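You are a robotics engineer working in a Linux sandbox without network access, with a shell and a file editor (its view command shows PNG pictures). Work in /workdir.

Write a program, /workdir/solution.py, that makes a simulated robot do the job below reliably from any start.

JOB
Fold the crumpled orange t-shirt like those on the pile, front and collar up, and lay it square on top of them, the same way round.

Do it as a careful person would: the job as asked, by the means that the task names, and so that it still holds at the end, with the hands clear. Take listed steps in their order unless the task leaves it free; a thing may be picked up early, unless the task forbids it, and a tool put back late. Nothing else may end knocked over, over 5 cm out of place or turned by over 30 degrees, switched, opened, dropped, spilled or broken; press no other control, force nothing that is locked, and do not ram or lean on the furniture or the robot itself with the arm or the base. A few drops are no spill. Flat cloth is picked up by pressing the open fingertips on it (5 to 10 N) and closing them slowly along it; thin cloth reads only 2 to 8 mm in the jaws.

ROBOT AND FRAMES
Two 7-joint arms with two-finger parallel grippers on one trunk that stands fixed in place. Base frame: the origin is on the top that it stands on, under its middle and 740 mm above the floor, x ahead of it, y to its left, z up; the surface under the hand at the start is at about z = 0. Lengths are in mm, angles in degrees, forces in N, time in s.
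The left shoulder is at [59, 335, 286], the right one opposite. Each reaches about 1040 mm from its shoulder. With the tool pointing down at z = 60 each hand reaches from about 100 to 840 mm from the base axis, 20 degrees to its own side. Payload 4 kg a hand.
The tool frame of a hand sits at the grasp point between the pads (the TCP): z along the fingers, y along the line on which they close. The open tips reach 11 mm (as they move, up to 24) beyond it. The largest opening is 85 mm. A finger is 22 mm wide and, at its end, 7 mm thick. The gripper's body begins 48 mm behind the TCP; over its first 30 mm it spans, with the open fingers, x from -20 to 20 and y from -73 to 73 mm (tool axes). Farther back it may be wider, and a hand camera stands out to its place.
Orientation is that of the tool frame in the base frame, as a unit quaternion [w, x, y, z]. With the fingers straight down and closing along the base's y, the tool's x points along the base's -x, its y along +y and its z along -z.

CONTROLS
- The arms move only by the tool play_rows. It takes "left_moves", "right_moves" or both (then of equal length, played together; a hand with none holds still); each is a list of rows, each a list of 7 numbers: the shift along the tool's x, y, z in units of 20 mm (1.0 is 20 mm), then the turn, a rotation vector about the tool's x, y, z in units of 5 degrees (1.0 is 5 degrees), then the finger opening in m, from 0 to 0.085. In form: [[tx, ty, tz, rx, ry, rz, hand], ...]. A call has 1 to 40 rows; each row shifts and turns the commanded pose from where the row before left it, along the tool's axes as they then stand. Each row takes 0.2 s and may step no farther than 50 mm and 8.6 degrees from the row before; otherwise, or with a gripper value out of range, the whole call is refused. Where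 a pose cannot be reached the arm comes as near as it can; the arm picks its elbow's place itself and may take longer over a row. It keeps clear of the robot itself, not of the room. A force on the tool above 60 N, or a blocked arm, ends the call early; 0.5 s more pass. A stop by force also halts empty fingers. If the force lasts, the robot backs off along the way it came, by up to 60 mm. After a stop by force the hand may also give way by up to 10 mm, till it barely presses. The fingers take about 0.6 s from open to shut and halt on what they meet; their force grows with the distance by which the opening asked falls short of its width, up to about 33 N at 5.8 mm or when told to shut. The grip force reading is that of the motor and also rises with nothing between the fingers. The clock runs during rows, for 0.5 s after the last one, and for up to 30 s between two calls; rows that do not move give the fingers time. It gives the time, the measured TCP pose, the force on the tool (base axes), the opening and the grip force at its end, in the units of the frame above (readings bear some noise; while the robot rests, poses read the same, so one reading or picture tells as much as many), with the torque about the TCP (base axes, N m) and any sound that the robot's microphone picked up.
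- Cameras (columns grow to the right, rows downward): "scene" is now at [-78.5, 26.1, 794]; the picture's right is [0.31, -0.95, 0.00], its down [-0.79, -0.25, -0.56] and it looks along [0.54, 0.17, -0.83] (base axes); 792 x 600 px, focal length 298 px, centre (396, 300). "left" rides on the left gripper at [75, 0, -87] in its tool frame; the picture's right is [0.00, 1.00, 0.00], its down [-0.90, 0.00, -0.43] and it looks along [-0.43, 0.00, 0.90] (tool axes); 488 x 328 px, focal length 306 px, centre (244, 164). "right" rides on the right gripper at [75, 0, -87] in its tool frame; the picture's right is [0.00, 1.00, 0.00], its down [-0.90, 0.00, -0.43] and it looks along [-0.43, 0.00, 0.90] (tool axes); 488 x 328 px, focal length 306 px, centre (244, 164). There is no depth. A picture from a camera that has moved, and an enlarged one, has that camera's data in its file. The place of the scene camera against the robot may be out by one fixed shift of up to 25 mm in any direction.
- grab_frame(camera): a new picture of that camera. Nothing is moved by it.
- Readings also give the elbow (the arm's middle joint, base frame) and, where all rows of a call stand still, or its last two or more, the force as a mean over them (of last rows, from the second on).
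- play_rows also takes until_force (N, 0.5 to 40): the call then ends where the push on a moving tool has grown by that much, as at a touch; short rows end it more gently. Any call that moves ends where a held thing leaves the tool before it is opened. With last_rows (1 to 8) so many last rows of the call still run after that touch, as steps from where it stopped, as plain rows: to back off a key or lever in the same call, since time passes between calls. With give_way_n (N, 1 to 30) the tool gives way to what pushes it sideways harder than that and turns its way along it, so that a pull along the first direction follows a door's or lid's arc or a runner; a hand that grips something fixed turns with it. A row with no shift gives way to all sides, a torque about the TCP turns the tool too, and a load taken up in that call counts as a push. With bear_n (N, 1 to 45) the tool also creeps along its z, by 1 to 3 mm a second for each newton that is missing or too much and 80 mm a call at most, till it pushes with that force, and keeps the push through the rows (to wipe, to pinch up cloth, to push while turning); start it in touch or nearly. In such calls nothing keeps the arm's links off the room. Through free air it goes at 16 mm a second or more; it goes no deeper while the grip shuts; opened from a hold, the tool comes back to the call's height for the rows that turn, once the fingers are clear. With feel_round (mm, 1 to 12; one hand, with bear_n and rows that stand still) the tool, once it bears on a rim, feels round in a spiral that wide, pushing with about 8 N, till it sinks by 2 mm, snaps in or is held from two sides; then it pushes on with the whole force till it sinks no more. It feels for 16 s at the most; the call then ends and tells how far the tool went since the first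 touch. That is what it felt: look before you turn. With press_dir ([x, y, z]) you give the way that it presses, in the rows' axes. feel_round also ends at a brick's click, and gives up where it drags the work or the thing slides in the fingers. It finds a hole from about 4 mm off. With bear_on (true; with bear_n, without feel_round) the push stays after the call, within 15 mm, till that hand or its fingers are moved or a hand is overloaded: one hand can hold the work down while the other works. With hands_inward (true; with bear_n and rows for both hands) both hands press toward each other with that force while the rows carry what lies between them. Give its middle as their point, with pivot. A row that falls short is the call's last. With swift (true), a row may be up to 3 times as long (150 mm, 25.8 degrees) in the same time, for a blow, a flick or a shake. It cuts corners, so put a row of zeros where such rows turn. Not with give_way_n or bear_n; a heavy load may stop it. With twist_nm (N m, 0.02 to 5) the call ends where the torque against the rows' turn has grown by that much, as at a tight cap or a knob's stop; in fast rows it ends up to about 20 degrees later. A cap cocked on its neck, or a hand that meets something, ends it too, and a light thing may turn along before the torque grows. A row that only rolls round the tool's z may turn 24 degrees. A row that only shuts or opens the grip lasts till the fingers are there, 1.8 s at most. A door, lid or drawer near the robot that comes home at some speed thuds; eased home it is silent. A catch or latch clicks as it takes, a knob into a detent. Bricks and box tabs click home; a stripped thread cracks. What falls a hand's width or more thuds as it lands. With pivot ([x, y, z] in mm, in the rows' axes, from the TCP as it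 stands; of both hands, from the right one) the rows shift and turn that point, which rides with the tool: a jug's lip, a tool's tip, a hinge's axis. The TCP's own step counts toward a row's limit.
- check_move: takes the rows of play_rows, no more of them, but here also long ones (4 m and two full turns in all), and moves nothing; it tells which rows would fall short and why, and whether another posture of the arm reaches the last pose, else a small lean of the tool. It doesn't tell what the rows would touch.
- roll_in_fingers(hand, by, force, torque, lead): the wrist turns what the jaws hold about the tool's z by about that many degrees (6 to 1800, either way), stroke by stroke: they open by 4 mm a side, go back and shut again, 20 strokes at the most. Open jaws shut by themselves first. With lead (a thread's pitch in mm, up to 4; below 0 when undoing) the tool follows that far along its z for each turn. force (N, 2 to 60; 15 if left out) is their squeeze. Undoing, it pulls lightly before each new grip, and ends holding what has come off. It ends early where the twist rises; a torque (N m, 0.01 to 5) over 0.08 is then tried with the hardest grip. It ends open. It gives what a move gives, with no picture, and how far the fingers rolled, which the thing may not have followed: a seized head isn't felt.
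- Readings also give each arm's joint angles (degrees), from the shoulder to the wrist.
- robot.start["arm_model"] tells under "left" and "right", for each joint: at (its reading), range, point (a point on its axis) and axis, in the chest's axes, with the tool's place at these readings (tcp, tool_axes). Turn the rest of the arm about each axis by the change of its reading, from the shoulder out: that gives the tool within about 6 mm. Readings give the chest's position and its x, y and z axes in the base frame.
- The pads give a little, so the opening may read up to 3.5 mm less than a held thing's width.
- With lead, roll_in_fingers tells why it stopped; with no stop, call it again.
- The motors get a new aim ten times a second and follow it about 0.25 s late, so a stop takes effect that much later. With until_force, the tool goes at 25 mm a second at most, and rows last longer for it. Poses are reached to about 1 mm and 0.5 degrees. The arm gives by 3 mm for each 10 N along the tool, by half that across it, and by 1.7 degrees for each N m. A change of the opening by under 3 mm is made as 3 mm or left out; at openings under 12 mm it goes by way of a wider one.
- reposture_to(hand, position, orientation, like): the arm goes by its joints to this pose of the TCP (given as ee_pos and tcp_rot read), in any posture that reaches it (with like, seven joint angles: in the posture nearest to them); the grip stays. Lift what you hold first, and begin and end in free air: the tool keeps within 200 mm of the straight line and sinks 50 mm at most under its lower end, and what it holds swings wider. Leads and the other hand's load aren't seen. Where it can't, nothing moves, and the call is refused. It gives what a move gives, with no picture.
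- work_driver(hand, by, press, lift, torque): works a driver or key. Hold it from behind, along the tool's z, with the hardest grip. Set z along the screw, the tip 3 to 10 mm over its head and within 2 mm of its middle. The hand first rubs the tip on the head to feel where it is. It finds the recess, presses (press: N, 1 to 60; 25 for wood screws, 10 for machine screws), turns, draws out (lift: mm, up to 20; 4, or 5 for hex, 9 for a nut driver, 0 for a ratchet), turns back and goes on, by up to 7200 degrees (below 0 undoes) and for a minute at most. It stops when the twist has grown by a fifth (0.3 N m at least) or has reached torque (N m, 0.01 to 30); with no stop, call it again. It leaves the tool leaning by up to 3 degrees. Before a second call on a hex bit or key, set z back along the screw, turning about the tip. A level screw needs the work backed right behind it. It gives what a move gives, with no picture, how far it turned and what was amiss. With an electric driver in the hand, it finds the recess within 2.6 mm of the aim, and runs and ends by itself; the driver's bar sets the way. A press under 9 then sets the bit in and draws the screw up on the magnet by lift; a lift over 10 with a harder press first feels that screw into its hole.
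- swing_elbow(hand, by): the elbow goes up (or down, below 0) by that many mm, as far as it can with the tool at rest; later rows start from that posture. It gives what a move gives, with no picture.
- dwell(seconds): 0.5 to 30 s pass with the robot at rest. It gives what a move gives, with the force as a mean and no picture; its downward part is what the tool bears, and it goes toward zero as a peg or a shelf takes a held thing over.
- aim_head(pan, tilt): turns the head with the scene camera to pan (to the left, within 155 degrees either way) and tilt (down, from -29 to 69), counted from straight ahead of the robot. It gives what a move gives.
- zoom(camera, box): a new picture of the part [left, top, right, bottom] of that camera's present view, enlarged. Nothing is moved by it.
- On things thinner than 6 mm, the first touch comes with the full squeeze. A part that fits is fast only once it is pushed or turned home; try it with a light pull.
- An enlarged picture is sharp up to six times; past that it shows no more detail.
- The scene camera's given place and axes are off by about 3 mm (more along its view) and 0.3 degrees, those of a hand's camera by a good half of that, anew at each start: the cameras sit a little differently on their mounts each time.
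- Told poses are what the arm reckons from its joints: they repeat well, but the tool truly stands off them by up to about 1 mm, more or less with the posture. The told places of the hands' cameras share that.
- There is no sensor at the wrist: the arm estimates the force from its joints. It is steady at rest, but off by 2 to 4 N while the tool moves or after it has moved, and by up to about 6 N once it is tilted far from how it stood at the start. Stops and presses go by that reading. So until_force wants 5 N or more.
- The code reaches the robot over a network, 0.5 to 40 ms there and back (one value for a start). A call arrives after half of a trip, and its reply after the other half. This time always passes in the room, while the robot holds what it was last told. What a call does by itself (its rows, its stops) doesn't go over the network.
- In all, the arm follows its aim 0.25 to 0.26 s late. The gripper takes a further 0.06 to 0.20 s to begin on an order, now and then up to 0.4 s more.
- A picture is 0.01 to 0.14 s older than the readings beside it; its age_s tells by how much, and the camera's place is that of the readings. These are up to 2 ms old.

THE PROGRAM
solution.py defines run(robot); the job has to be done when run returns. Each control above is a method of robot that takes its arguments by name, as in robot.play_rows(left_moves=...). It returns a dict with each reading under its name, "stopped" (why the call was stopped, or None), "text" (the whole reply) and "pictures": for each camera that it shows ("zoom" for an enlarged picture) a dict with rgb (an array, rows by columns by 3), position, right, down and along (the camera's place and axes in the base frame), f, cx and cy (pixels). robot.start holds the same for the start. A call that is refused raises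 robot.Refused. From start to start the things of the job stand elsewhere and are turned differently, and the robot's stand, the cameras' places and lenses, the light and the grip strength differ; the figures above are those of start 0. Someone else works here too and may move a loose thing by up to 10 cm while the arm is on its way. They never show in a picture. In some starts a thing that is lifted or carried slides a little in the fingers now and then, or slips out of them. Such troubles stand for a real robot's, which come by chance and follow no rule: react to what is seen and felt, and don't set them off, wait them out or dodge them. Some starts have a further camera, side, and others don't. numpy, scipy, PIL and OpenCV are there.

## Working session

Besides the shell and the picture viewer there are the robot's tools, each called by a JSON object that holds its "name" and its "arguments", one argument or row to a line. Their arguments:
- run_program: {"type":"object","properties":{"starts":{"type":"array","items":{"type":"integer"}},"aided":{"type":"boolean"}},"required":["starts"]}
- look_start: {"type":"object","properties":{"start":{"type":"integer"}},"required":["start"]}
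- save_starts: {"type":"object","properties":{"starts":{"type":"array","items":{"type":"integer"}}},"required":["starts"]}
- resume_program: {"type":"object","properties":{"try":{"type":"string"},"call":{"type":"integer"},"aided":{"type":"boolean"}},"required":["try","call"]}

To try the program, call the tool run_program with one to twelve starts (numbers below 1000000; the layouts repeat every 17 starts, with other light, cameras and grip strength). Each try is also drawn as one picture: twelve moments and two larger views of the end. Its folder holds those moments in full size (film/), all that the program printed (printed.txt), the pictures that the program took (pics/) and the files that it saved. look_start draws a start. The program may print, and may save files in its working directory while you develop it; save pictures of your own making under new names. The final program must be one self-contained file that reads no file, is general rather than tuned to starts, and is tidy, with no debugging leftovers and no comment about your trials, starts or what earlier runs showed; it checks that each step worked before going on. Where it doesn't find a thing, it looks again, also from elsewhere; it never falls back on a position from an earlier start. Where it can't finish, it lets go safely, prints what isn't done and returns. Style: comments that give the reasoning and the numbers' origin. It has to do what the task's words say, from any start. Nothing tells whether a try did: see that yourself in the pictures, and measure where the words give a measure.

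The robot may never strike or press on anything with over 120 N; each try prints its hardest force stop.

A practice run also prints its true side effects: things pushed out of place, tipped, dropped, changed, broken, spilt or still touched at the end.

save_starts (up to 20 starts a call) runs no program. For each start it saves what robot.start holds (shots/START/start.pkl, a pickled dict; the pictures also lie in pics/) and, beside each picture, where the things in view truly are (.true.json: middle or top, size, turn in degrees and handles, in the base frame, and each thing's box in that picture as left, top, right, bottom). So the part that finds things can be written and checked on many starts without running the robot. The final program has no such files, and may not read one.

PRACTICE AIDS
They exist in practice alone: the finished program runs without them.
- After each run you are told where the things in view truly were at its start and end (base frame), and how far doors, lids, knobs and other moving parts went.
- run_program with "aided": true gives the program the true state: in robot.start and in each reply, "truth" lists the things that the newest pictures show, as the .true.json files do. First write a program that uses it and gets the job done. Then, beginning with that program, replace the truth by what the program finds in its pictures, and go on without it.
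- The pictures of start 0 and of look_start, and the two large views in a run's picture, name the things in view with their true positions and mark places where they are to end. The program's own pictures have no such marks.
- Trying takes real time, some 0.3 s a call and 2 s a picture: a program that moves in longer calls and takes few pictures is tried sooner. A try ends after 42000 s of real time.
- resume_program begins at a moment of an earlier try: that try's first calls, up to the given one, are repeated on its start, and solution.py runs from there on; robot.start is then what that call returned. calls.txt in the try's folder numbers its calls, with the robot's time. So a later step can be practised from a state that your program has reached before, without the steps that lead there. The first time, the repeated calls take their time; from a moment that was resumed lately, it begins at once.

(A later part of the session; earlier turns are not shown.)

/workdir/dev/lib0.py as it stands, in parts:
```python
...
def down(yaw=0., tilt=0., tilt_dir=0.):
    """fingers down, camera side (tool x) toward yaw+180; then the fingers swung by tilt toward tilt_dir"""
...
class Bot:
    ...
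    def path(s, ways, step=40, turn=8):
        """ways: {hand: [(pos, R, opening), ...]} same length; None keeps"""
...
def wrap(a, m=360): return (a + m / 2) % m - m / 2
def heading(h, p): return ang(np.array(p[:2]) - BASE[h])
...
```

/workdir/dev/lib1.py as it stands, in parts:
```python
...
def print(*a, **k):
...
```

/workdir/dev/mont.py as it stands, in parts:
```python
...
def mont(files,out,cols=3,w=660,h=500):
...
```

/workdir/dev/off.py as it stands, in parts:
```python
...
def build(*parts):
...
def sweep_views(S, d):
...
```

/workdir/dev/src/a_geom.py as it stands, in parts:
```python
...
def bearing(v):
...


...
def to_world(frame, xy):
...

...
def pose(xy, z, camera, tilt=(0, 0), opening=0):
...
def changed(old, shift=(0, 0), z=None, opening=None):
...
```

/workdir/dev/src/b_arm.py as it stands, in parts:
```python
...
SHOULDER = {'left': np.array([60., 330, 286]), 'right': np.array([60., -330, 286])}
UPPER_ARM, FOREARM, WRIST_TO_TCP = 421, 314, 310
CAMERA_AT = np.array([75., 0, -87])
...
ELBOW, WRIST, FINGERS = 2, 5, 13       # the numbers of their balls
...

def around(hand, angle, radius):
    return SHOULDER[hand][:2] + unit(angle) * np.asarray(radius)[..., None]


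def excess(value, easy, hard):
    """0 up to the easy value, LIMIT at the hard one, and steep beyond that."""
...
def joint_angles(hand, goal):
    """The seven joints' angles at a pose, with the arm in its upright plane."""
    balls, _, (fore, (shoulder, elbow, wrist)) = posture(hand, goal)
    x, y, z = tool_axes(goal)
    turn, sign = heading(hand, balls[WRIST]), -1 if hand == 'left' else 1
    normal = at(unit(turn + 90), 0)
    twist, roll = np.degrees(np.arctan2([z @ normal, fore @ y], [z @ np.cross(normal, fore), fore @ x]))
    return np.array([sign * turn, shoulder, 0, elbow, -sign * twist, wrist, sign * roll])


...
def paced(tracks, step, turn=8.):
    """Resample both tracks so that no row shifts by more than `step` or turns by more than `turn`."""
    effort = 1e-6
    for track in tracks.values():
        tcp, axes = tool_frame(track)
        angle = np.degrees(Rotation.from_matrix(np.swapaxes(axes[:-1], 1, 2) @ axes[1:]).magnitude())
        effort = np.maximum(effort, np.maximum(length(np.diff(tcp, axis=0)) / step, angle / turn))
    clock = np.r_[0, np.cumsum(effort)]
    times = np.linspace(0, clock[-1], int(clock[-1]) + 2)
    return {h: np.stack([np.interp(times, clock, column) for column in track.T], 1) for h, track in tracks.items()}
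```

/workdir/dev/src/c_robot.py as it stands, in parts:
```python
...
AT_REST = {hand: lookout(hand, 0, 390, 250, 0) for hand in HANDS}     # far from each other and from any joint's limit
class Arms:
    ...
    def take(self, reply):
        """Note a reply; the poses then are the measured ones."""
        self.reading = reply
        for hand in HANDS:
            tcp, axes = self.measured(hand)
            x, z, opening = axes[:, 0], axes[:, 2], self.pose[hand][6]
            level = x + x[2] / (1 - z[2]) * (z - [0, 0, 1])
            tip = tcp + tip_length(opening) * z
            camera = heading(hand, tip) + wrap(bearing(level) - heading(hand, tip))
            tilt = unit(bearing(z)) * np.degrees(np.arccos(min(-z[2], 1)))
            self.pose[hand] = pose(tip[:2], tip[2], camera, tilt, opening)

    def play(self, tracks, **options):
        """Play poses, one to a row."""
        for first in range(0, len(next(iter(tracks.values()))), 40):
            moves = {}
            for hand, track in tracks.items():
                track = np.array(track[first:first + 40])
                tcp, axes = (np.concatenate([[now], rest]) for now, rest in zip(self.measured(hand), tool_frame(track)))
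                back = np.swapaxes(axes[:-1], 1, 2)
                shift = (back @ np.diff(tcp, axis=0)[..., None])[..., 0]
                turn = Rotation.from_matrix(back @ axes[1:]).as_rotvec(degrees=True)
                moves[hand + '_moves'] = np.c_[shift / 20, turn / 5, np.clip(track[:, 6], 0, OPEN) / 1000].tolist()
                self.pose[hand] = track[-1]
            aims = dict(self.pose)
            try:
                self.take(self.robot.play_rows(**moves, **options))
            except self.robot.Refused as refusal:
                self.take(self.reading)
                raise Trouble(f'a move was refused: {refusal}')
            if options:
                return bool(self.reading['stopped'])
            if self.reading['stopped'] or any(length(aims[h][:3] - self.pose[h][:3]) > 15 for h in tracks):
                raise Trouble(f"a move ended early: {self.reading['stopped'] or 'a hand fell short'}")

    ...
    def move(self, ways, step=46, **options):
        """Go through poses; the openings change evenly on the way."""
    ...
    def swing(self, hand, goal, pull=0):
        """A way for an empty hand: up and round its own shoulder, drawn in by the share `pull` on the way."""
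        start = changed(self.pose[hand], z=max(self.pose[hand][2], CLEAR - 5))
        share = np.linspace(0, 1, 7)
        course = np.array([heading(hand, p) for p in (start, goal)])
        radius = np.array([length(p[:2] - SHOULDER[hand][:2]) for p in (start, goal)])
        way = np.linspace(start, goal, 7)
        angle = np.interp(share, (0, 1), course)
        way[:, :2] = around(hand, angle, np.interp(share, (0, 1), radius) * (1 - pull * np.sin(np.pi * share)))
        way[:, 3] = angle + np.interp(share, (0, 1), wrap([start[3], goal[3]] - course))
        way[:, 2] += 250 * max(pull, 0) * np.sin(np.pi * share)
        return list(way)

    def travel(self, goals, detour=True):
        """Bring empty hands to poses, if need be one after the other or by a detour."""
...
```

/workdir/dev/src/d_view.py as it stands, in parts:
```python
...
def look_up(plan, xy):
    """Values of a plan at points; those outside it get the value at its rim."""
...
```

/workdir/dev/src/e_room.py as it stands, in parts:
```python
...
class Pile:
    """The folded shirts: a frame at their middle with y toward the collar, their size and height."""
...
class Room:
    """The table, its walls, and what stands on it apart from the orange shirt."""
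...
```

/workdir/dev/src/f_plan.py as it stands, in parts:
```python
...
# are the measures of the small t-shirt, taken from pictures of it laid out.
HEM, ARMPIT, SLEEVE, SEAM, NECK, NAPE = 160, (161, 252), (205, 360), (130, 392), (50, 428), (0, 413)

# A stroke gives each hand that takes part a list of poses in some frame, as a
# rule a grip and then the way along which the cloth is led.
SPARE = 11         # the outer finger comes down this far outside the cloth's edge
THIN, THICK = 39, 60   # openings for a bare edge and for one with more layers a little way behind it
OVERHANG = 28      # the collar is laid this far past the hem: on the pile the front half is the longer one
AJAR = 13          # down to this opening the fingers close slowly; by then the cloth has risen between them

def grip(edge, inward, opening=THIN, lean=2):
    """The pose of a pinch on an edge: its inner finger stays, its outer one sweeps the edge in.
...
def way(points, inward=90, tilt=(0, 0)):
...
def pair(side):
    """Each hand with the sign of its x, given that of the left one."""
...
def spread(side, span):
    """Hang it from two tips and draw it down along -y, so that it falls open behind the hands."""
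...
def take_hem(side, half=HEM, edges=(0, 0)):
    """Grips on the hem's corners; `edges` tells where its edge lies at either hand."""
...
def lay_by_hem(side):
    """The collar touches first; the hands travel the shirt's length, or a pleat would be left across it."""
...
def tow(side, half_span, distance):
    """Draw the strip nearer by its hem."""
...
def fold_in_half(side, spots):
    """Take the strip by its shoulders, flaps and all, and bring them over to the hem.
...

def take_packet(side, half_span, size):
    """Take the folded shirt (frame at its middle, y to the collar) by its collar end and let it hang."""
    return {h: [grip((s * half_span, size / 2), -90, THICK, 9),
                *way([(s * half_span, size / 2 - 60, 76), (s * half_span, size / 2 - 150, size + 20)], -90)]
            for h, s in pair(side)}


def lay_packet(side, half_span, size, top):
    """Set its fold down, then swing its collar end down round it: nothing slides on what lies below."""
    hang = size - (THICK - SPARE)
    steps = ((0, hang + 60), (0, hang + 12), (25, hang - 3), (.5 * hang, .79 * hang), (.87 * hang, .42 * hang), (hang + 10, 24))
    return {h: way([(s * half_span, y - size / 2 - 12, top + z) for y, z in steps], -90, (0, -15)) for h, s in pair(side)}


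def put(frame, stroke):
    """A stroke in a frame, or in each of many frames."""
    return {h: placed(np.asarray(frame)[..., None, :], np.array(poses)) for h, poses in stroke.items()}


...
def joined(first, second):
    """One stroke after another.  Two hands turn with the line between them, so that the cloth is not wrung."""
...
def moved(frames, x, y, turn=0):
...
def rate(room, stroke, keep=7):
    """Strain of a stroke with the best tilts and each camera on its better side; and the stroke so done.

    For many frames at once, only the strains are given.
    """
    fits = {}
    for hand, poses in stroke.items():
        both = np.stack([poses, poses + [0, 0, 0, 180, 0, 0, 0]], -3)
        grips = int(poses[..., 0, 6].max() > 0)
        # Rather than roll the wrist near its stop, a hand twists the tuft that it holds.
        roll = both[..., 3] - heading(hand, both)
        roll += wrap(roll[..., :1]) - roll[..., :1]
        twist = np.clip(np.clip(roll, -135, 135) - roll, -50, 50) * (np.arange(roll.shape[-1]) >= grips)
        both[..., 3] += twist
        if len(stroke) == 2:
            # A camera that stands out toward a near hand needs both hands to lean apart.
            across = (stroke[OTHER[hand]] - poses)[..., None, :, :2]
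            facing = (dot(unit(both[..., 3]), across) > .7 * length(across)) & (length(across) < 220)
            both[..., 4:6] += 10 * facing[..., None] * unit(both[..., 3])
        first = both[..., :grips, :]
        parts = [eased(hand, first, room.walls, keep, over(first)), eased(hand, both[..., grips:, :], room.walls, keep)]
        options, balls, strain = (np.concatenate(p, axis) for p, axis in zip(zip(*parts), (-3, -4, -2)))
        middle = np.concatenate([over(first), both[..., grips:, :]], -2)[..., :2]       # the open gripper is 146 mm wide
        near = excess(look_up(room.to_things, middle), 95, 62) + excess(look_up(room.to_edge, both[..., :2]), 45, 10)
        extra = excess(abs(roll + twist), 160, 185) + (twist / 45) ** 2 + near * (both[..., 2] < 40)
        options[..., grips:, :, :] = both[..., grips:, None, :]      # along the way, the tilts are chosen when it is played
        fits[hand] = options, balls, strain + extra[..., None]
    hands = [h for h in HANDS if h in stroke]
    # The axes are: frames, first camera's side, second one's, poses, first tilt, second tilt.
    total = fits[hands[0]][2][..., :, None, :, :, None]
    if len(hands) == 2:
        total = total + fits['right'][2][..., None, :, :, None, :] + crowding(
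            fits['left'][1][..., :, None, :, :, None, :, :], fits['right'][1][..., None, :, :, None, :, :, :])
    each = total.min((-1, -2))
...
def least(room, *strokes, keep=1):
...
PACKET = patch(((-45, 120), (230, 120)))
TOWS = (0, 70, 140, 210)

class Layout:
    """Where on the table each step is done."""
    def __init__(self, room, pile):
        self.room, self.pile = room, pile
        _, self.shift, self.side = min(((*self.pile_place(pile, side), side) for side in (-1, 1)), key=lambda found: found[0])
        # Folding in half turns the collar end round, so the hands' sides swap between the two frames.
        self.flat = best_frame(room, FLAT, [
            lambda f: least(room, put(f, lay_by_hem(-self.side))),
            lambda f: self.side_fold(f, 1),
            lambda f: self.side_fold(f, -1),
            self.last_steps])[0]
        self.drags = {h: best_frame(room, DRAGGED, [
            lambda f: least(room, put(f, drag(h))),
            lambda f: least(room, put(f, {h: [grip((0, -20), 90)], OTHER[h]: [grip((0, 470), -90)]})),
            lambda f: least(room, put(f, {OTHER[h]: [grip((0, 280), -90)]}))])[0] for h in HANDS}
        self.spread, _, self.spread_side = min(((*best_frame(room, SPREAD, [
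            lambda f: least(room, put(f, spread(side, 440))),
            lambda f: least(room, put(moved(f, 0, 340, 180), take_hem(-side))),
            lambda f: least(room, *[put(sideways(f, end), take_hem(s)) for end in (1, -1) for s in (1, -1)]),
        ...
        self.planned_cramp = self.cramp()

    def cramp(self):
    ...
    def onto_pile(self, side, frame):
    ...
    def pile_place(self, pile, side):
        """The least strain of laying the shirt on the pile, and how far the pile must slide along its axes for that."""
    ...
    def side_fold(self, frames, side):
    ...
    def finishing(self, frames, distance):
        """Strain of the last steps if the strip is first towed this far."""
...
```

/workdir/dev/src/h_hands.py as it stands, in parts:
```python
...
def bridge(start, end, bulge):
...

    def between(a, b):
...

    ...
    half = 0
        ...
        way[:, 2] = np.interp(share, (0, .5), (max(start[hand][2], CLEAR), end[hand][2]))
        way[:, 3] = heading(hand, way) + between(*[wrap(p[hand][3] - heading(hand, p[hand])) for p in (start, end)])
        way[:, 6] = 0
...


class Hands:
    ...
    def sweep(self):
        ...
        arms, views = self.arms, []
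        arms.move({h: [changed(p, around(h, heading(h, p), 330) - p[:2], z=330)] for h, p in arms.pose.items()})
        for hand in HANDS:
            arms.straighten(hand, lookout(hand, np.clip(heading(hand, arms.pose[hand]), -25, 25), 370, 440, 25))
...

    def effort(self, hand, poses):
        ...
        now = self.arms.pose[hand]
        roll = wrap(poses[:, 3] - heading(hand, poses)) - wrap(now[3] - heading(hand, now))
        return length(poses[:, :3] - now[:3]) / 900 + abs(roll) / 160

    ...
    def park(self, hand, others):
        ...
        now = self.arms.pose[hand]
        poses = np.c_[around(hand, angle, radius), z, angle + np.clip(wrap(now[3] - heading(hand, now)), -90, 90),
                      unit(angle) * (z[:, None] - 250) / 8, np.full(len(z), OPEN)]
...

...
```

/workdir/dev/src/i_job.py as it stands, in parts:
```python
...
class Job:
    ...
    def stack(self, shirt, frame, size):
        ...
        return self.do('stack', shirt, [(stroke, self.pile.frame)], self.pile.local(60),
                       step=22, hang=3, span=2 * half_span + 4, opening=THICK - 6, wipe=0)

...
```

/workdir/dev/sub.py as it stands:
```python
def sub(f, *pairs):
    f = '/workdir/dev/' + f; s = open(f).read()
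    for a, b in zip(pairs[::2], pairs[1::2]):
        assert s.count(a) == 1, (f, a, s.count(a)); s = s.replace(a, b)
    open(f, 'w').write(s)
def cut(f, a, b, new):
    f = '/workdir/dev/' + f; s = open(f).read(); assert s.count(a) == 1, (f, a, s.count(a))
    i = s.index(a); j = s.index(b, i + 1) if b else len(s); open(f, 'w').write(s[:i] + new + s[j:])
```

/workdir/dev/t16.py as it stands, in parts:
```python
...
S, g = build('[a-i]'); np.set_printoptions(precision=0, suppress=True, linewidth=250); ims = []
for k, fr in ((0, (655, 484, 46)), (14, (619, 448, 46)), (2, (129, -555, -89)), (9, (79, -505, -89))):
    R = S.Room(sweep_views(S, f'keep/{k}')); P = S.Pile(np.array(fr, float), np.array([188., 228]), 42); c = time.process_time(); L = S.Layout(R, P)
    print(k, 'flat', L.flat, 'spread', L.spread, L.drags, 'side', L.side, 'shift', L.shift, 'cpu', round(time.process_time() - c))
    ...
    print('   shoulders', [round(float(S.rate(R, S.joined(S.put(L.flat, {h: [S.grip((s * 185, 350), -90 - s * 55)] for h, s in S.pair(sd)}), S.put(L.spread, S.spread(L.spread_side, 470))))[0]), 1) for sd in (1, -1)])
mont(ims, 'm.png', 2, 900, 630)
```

```bash
cd /workdir/dev; cat > /tmp/ed.py <<'EOF'
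import sys; sys.path.insert(0, '/workdir/dev')
from sub import *
sub('src/f_plan.py',
"OVERHANG = 28      # the collar is laid this far past the hem: on the pile the front half is the longer one",
"OVERHANG = 54      # the collar is laid this far past the hem, which makes the front as long as on the pile",
"""        near = excess(look_up(room.to_things, middle), 95, 62) + excess(look_up(room.to_edge, both[..., :2]), 45, 10)
        extra = excess(abs(roll + twist), 160, 185) + (twist / 45) ** 2 + near * (both[..., 2] < 40)
""",
"""        extra = (excess(abs(roll + twist), 155, 172) + (twist / 45) ** 2
                 + excess(look_up(room.to_things, middle), 95, 62) * (both[..., 2] < 40)
                 + excess(look_up(room.to_edge, both[..., :2]), 45, 10))      # what slips is to fall on the table
""",
"TOWS = (0, 70, 140, 210)", "TOWS = (0, 50, 90, 130, 170)",
"lambda f: least(room, put(f, spread(side, 440))),", "lambda f: least(room, put(f, spread(side, CUFFS))),",
"""HEM, ARMPIT, SLEEVE, SEAM, NECK, NAPE = 160, (161, 252), (205, 360), (130, 392), (50, 428), (0, 413)
""", """HEM, ARMPIT, SLEEVE, SEAM, NECK, NAPE = 160, (161, 252), (205, 360), (130, 392), (50, 428), (0, 413)
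CUFFS = 470        # between two hands that hold it taut by its cuffs
""")
cut('src/f_plan.py', "def take_packet(", "def put(", '''def take_packet(side, half_span, size):
    """Take the folded shirt (frame at its middle, y to the collar) by its fold, so that both halves hang down."""
    return {h: [grip((s * half_span, -size / 2), 90, FOLD, 9),
                *way([(s * half_span, 90 - size / 2, 76), (s * half_span, 180 - size / 2, size + 20)])]
            for h, s in pair(side)}


def lay_packet(side, half_span, size, top):
    """The collar touches first.  The hands sink as fast as they travel, so that nothing slides on what lies below."""
    hang = size - (FOLD - SPARE)
    steps = ((-20, hang + 70), (0, hang + 22), (hang / 2, hang / 2 + 24), (hang + 4, 22))
    return {h: way([(s * half_span, size / 2 - y, top + z) for y, z in steps], 90, (0, 15)) for h, s in pair(side)}


''')
sub('src/f_plan.py', "AJAR = 13 ", "FOLD = 52\nAJAR = 13 ")
sub('src/i_job.py', "opening=THICK - 6, wipe=0)", "opening=FOLD - 6, wipe=0)")
EOF
python3 /tmp/ed.py; cat >> t16.py <<'EOF'
EOF
python3 - <<'EOF'
s=open('/workdir/dev/t16.py').read()
s=s.replace("mont(ims,", """    print('   finishing', [L.finishing(L.flat, d).round(1).item() for d in S.TOWS], 'pile', L.pile_place(P, L.side)[0].round(1), 'sides', L.side_fold(L.flat, 1).round(1), L.side_fold(L.flat, -1).round(1))
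mont(ims,""")
open('/workdir/dev/t16.py','w').write(s)
EOF
python3 t16.py
```

```text
0 flat [336. 446. 170.] spread [455.  61.  46.] {'left': array([336., 565., 194.]), 'right': array([154.,  61., 300.])} side 1 shift [0. 0.] cpu 19
    left hang to edge 42.0    right hang to edge 283.0    left hang to edge 273.0    right hang to edge 282.0    left hang to edge 126.0    right hang to edge 160.0
   hem keep/flip [282.4, 377.3] from spread [32.7, 0.9]
   shoulders [10.8, 1.6]
   finishing [5.3, 409.8, 424.6, 525.3, 649.1] pile 2.7 sides 5.1 0.7
14 flat [350. 390. 160.] spread [455.  61.  46.] {'left': array([266., 530., 204.]), 'right': array([161., -16., 306.])} side 1 shift [0. 0.] cpu 13
    left hang to edge 48.0    right hang to edge 312.0    left hang to edge 272.0    right hang to edge 282.0    left hang to edge 118.0    right hang to edge 147.0
   hem keep/flip [152.7, 195.4] from spread [33.0, 1.5]
   shoulders [16.8, 3.7]
   finishing [5.4, 252.0, 279.0, 334.8, 438.6] pile 1.5 sides 6.7 0.3
2 flat [406. 110. 170.] spread [ 175. -149.  280.] {'left': array([406.,  89., 184.]), 'right': array([ 476., -464.,    6.])} side -1 shift [  0. 120.] cpu 32
    left hang to edge 278.0    right hang to edge 180.0    left hang to edge 126.0    right hang to edge 44.0    left hang to edge 218.0    right hang to edge 224.0
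   hem keep/flip [1.7, 2.0] from spread [1.3, 159.5]
   shoulders [4.0, 122.2]
   finishing [2.7, 104.3, 447.3, 687.6, 742.9] pile 9.2 sides 3.8 0.1
9 flat [364. 145. 170.] spread [ 294. -205.  354.] {'left': array([406.,  96., 184.]), 'right': array([ 441., -429.,   10.])} side -1 shift [  0. 200.] cpu 28
    left hang to edge 284.0    right hang to edge 170.0    left hang to edge 244.0    right hang to edge 32.0    left hang to edge 166.0    right hang to edge 238.0
   hem keep/flip [3.1, 3.3] from spread [3.1, 3.0]
   shoulders [12.0, 21.4]
   finishing [3.4, 70.7, 341.9, 640.5, 746.2] pile 10.0 sides 4.1 0.4
```

View /workdir/dev/m.png

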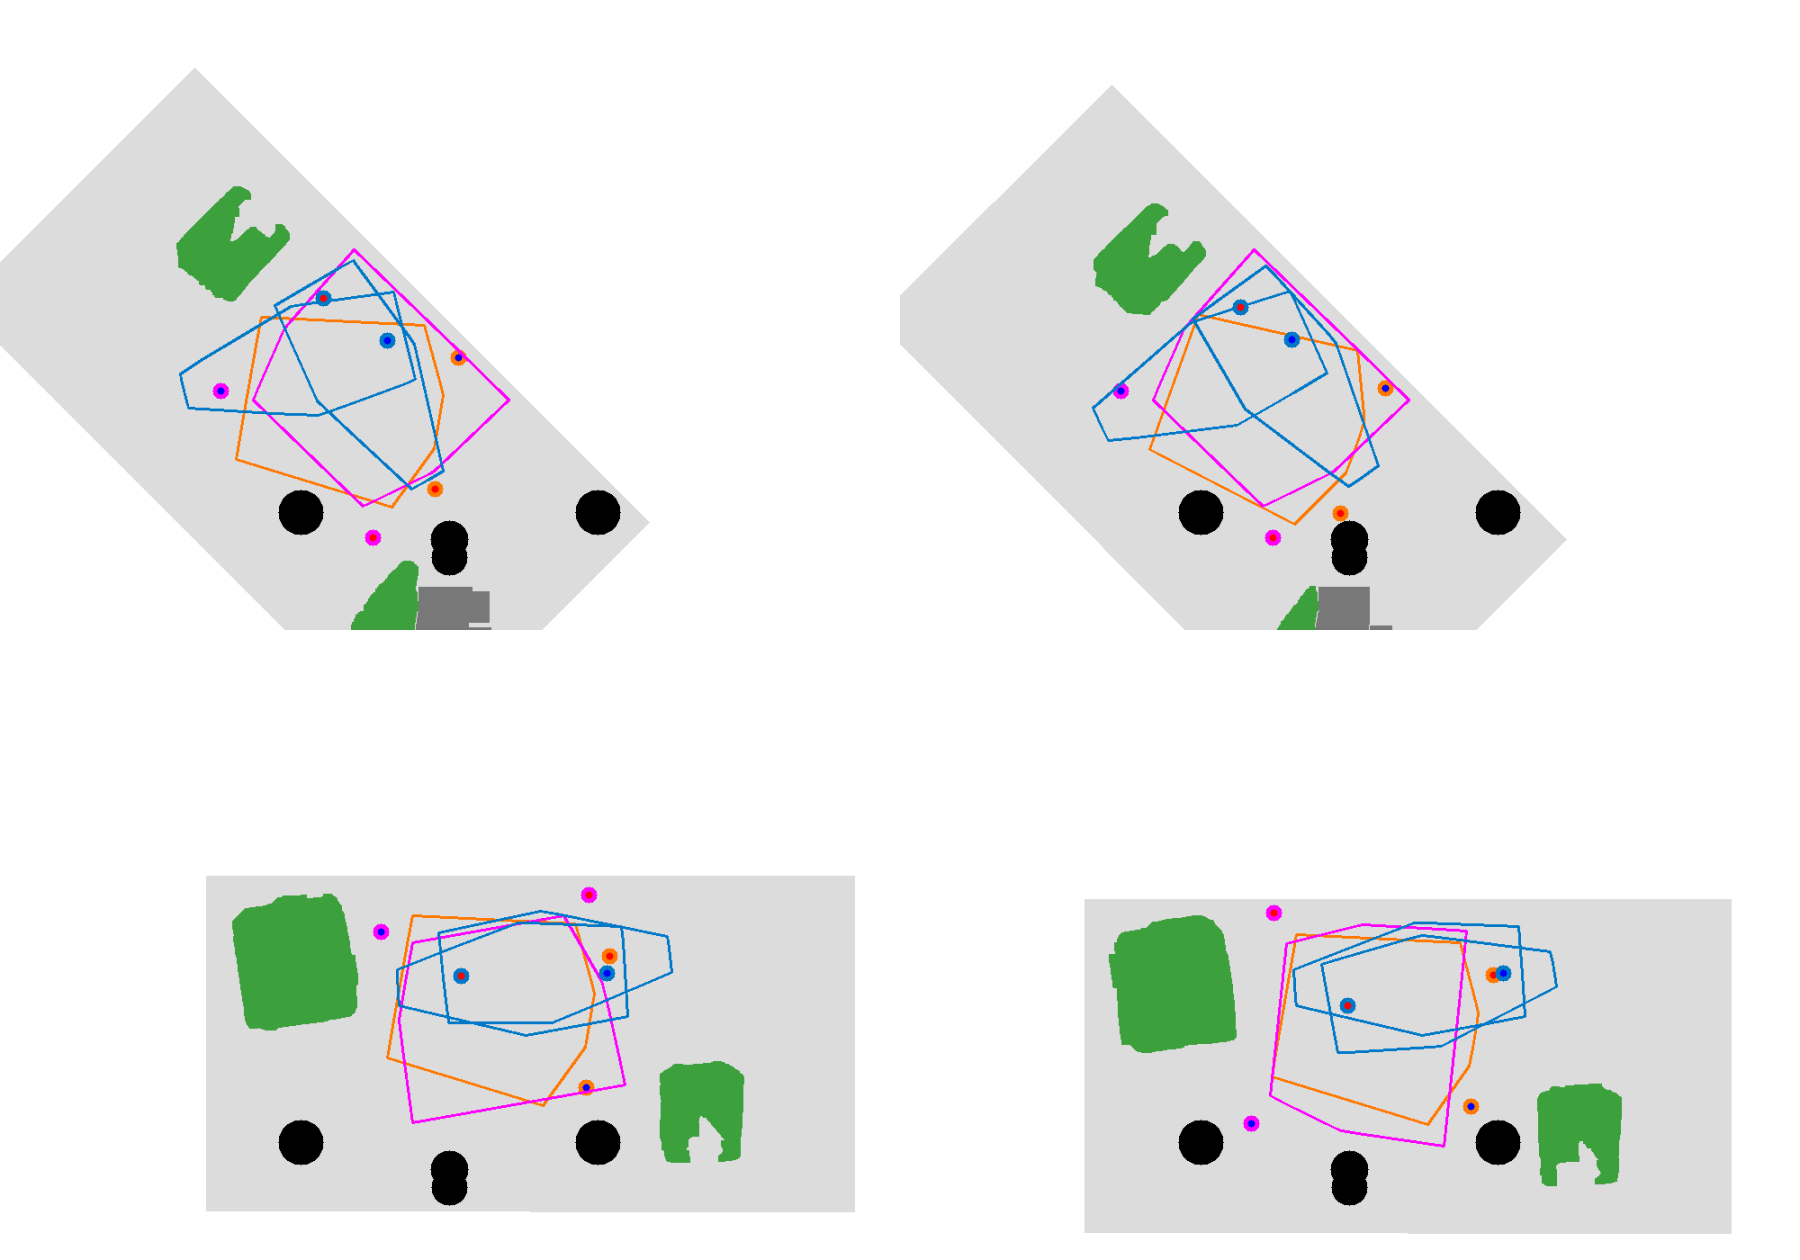

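```bash
cd /workdir/dev; cat > /tmp/ed.py <<'EOF'
import sys; sys.path.insert(0, '/workdir/dev')
from sub import *
sub('src/f_plan.py',
"""            lambda f: least(room, put(f, lay_by_hem(-self.side))),
""", """            lambda f: least(room, put(f, lay_by_hem(-self.side))),
            lambda f: np.maximum(*[least(room, put(f, take_hem(side))) for side in (1, -1)]),
""")
EOF
python3 /tmp/ed.py; python3 t16.py
```

```text
0 flat [245.  19. 326.] spread [455.  61.  46.] {'left': array([336., 565., 194.]), 'right': array([154.,  61., 300.])} side 1 shift [0. 0.] cpu 21
    left hang to edge 328.0    right hang to edge 120.0    left hang to edge 273.0    right hang to edge 282.0    left hang to edge 126.0    right hang to edge 160.0
   hem keep/flip [2.1, 3.7] from spread [32.5, 2.8]
   shoulders [83.8, 2.8]
   finishing [337.2, 171.9, 63.9, 19.9, 27.1] pile 2.7 sides 0.0 1.1
14 flat [224.  -9. 324.] spread [455.  61.  46.] {'left': array([266., 530., 204.]), 'right': array([161., -16., 306.])} side 1 shift [0. 0.] cpu 14
    left hang to edge 346.0    right hang to edge 101.0    left hang to edge 272.0    right hang to edge 282.0    left hang to edge 118.0    right hang to edge 147.0
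   hem keep/flip [2.2, 3.1] from spread [32.5, 2.9]
   shoulders [80.7, 1.8]
   finishing [209.5, 69.0, 18.2, 24.0, 41.6] pile 1.5 sides 0.0 1.3
2 flat [399. 110. 170.] spread [ 175. -149.  280.] {'left': array([406.,  89., 184.]), 'right': array([ 476., -464.,    6.])} side -1 shift [  0. 120.] cpu 27
    left hang to edge 272.0    right hang to edge 186.0    left hang to edge 126.0    right hang to edge 44.0    left hang to edge 218.0    right hang to edge 224.0
   hem keep/flip [1.6, 2.1] from spread [1.4, 163.7]
   shoulders [4.0, 110.4]
   finishing [2.5, 102.5, 446.1, 692.1, 742.6] pile 9.2 sides 4.2 0.1
9 flat [371. 124. 170.] spread [ 294. -205.  354.] {'left': array([406.,  96., 184.]), 'right': array([ 441., -429.,   10.])} side -1 shift [  0. 200.] cpu 25
    left hang to edge 292.0    right hang to edge 162.0    left hang to edge 244.0    right hang to edge 32.0    left hang to edge 166.0    right hang to edge 238.0
   hem keep/flip [3.6, 3.7] from spread [3.6, 3.5]
   shoulders [12.1, 42.9]
   finishing [2.8, 16.9, 155.8, 477.1, 692.2] pile 10.0 sides 4.4 1.1
```

View /workdir/dev/m.png

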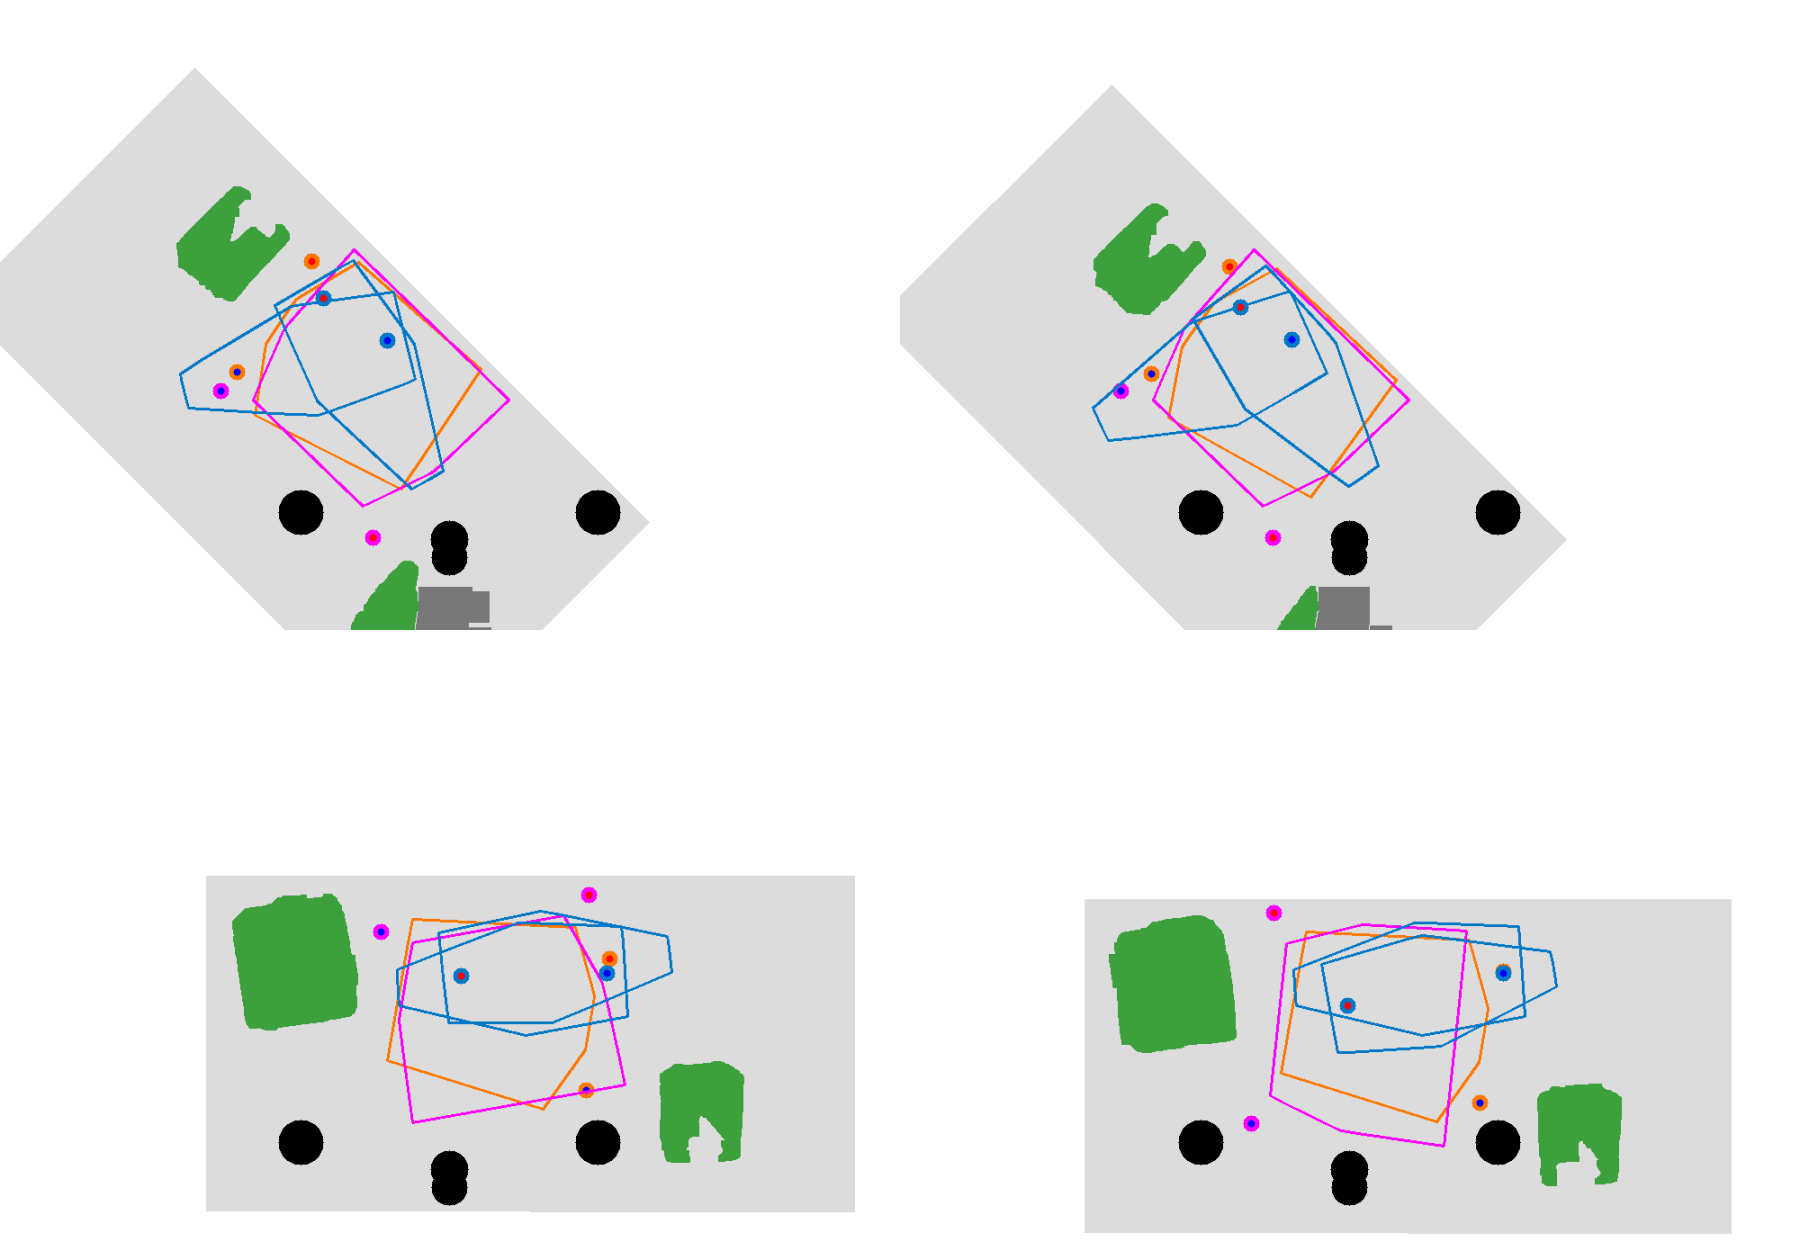

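```bash
cd /workdir/dev; cat > /tmp/ed.py <<'EOF'
import sys; sys.path.insert(0, '/workdir/dev')
from sub import *
cut('src/f_plan.py', "        extra = (excess(abs(roll", "        options[..., grips:", """        near = excess(look_up(room.to_things, middle), 95, 62) + excess(look_up(room.to_edge, both[..., :2]), 45, 10)
        extra = excess(abs(roll + twist), 155, 172) + (twist / 45) ** 2 + near * (both[..., 2] < 40)
""")
EOF
python3 /tmp/ed.py; cat why.py; cat > t15.py <<'EOF'
from off import *
from why import why
S, g = build('[a-i]'); np.set_printoptions(precision=0, suppress=True, linewidth=250)
for k, fr in ((0, (655, 484, 46)),):
    R = S.Room(sweep_views(S, f'keep/{k}')); P = S.Pile(np.array(fr, float), np.array([188., 228]), 42); L = S.Layout(R, P); print(k, L.flat, L.spread)
    for dx, turn in ((0, 0), (0, 15), (30, 15), (60, 20), (60, 30), (90, 40)):
      for d in range(60, 181, 30):
        half, size = P.body[0] / 2, P.body[1]; t = S.moved(L.flat, dx, -d, turn)
        carry = S.joined(S.put(S.moved(t, 0, size / 2 - S.OVERHANG, 180), S.take_packet(L.side, half - 22, size)), L.onto_pile(L.side, P.frame))
        r, st = S.rate(R, S.put(t, S.fold_in_half(-L.side, {s: (s * (half - 26), 420) for s in (1, -1)})))
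        print(dx, turn, d, 'half', round(r, 1), [S.wrap(st[h][:, 3] - S.heading(h, st[h])) for h in S.HANDS], 'stack', round(S.rate(R, carry)[0], 1), 'tow', S.rate(R, S.put(L.flat, S.tow(-L.side, half - 20, d)))[0].round(1), 'cramp', R.cramp(S.to_world(t, S.STRIP)).round(1))
EOF
python3 t15.py
```

```text
import numpy as np
def why(S, tracks, walls):
    out = []
    B = {h: S.strain_of(h, np.atleast_2d(t), walls) for h, t in tracks.items()}
    for h, t in tracks.items():
        t = np.atleast_2d(t); i = B[h][1].argmax(); p = t[i]
        balls, s0, (fore, bends) = S.posture(h, p); x, y, z = S.tool_axes(p); line = balls[5] - S.SHOULDER[h]
        roll = np.degrees(np.arctan2(fore @ y, fore @ x))
        wall = min([(off - balls[:, :2] @ n - S.BALLS - S.STRAY).min() for n, off in walls] + [999])
        out.append(f"{h} row {i}/{len(t)} {p} strain {B[h][1][i]:.1f} (joints {s0:.1f}) reach {S.length(line):.0f} radius {S.length(line[:2]):.0f} bends {bends} roll {roll:.0f} up {z[2]-fore[2]:.2f} wall {wall:.0f}")
    if len(tracks) == 2:
        c = S.crowding(B['left'][0], B['right'][0]); out.append(f'crowd {c.max():.1f} at {c.argmax()}')
    return '\n      '.join(out)
0 [245.  19. 326.] [175. 306. 250.]
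0 0 60 half 131.6 [array([150., 136., 170.]), array([-87., -86., -84.])] stack 4.5 tow 1.5 cramp 0.0
0 0 90 half 52.0 [array([154., 140., 174.]), array([-88., -87., -85.])] stack 4.4 tow 2.3 cramp 0.0
0 0 120 half 9.1 [array([-21.,  16.,  48.]), array([-89., -88., -86.])] stack 4.4 tow 3.1 cramp 0.0
0 0 150 half 6.9 [array([-15.,  22.,  50.]), array([-88., -88., -86.])] stack 4.6 tow 4.0 cramp 0.0
0 0 180 half 15.6 [array([-8., 28., 53.]), array([-88., -87., -85.])] stack 4.6 tow 7.0 cramp 0.0
0 15 60 half 197.2 [array([ 157.,  155., -173.]), array([-82., -79., -72.])] stack 6.4 tow 1.5 cramp 0.0
0 15 90 half 124.2 [array([-16.,  34.,  61.]), array([-82., -79., -72.])] stack 6.3 tow 2.3 cramp 0.0
0 15 120 half 55.3 [array([-7., 42., 65.]), array([-82., -79., -71.])] stack 6.4 tow 3.1 cramp 0.0
0 15 150 half 41.0 [array([-177., -132., -113.]), array([-83., -80., -71.])] stack 6.1 tow 4.0 cramp 0.0
0 15 180 half 14.0 [array([-167., -126., -110.]), array([-83., -80., -71.])] stack 5.8 tow 7.0 cramp 0.0
30 15 60 half 182.7 [array([ 162.,  153., -176.]), array([-79., -75., -66.])] stack 5.8 tow 1.5 cramp 0.0
30 15 90 half 107.8 [array([ 169.,  160., -173.]), array([-79., -76., -66.])] stack 5.1 tow 2.3 cramp 0.0
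30 15 120 half 42.8 [array([-4., 38., 61.]), array([-80., -76., -65.])] stack 4.9 tow 3.1 cramp 0.0
30 15 150 half 13.0 [array([ 5., 44., 64.]), array([-80., -76., -64.])] stack 4.9 tow 4.0 cramp 0.0
30 15 180 half 10.4 [array([-166., -130., -113.]), array([-80., -76., -63.])] stack 4.9 tow 7.0 cramp 0.3
60 20 60 half 172.6 [array([-10.,  31.,  57.]), array([-74., -69., -57.])] stack 4.6 tow 1.5 cramp 0.5
60 20 90 half 113.6 [array([-2., 38., 61.]), array([-75., -69., -56.])] stack 4.6 tow 2.3 cramp 1.2
60 20 120 half 45.9 [array([ 6., 44., 64.]), array([-75., -69., -55.])] stack 4.5 tow 3.1 cramp 1.8
60 20 150 half 10.0 [array([-166., -130., -113.]), array([-75., -69., -54.])] stack 4.4 tow 4.0 cramp 3.1
60 20 180 half 13.1 [array([-157., -125., -111.]), array([-75., -69., -52.])] stack 4.4 tow 7.0 cramp 4.4
60 30 60 half 222.3 [array([-177., -130., -112.]), array([-70., -63., -48.])] stack 6.1 tow 1.5 cramp 0.0
60 30 90 half 130.6 [array([-166., -124., -108.]), array([-70., -63., -48.])] stack 5.4 tow 2.3 cramp 0.3
60 30 120 half 52.4 [array([-154., -118., -106.]), array([-71., -64., -46.])] stack 5.3 tow 3.1 cramp 0.7
60 30 150 half 39.7 [array([-142., -113., -103.]), array([-71., -64., -45.])] stack 5.2 tow 4.0 cramp 1.4
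60 30 180 half 53.4 [array([-130., -108., -101.]), array([-72., -64., -43.])] stack 5.2 tow 7.0 cramp 2.3
90 40 60 half 207.5 [array([-150., -114., -104.]), array([-63., -54., -35.])] stack 5.6 tow 1.5 cramp 1.7
90 40 90 half 160.1 [array([-136., -109., -101.]), array([-63., -54., -34.])] stack 5.5 tow 2.3 cramp 4.4
90 40 120 half 144.9 [array([-123., -104.,  -98.]), array([-64., -54., -32.])] stack 4.5 tow 3.1 cramp 6.7
90 40 150 half 146.8 [array([-111.,  -99.,  -95.]), array([-64., -55., -31.])] stack 4.3 tow 4.0 cramp 6.4
90 40 180 half 148.6 [array([-101.,  -95.,  -93.]), array([115., 125., 134.])] stack 4.1 tow 7.0 cramp 6.4
```

```bash
cd /workdir/dev; cat > /tmp/ed.py <<'EOF'
import sys; sys.path.insert(0, '/workdir/dev')
from sub import *
sub('src/f_plan.py', "155, 172)", "160, 190)")
sub('src/b_arm.py', """def around(hand, angle, radius):""", """def roll_of(hand, poses):
    \"\"\"The camera's bearing, counted from the arm's heading.  The wrist's stop lies at about half a turn.\"\"\"
    return poses[..., 3] - heading(hand, poses)


def around(hand, angle, radius):""",
"turn, sign = heading(hand, balls[WRIST]), -1 if hand == 'left' else 1", "turn, sign = heading(hand, balls[WRIST]), SENSE[hand]",
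"UPPER_ARM, FOREARM, WRIST_TO_TCP", "SENSE = {'left': -1, 'right': 1}       # the left arm's joints turn the other way round\nUPPER_ARM, FOREARM, WRIST_TO_TCP")
sub('src/c_robot.py',
"""            camera = heading(hand, tip) + wrap(bearing(level) - heading(hand, tip))
""", """            camera = heading(hand, tip) + SENSE[hand] * reply[hand + '_joint angles'][6]     # tells which way the wrist has rolled
            camera += wrap(bearing(level) - camera)
""",
"""        for hand, track in tracks.items():
            # The camera's bearing is counted from the arm's heading, so that the
            # wrist never rolls through its stop.
            course = np.unwrap(heading(hand, track), period=360)
            track[:, 3] = course + wrap(track[:, 3] - course)
""", """        for track in tracks.values():
            track[:, 3] = np.unwrap(track[:, 3], period=360)
""",
"way[:, 3] = angle + np.interp(share, (0, 1), wrap([start[3], goal[3]] - course))",
"way[:, 3] = angle + np.interp(share, (0, 1), (roll_of(hand, start), wrap(roll_of(hand, goal))))")
sub('src/h_hands.py',
"between(*[wrap(p[hand][3] - heading(hand, p[hand])) for p in (start, end)])", "between(roll_of(hand, start[hand]), wrap(roll_of(hand, end[hand])))",
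"""        roll = wrap(poses[:, 3] - heading(hand, poses)) - wrap(now[3] - heading(hand, now))
""", """        roll = wrap(roll_of(hand, poses)) - roll_of(hand, now)
""",
"np.clip(wrap(now[3] - heading(hand, now)), -90, 90)", "np.clip(roll_of(hand, now), -90, 90)",
"""        arms.move({h: [changed(p, around(h, heading(h, p), 330) - p[:2], z=330)] for h, p in arms.pose.items()})
""", """        if self.room:
            arms.travel(AT_REST)
        arms.move({h: [changed(p, around(h, heading(h, p), 330) - p[:2], z=330)] for h, p in arms.pose.items()})
""")
sub('src/f_plan.py', "roll = both[..., 3] - heading(hand, both)", "roll = roll_of(hand, both)")
EOF
python3 /tmp/ed.py; python3 t15.py | head -6; grep -n "heading(" src/*.py | grep "3\]"
```

```text
0 [266.  40. 330.] [175. 306. 250.]
0 0 60 half 227.0 [array([148., 136., 170.]), array([-85., -83., -79.])] stack 4.9 tow 0.8 cramp 0.0
0 0 90 half 135.1 [array([153., 140., 174.]), array([-85., -83., -78.])] stack 4.5 tow 1.1 cramp 0.0
0 0 120 half 56.3 [array([158., 145., 177.]), array([-85., -83., -78.])] stack 4.3 tow 1.3 cramp 0.0
0 0 150 half 6.2 [array([164., 150., 180.]), array([-85., -83., -79.])] stack 4.3 tow 1.5 cramp 0.0
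0 0 180 half 5.6 [array([-10.,  27.,  53.]), array([-85., -83., -77.])] stack 4.3 tow 3.2 cramp 0.0
src/b_arm.py:42:    return poses[..., 3] - heading(hand, poses)
src/h_hands.py:36:        way[:, 3] = heading(hand, way) + between(roll_of(hand, start[hand]), wrap(roll_of(hand, end[hand])))
```

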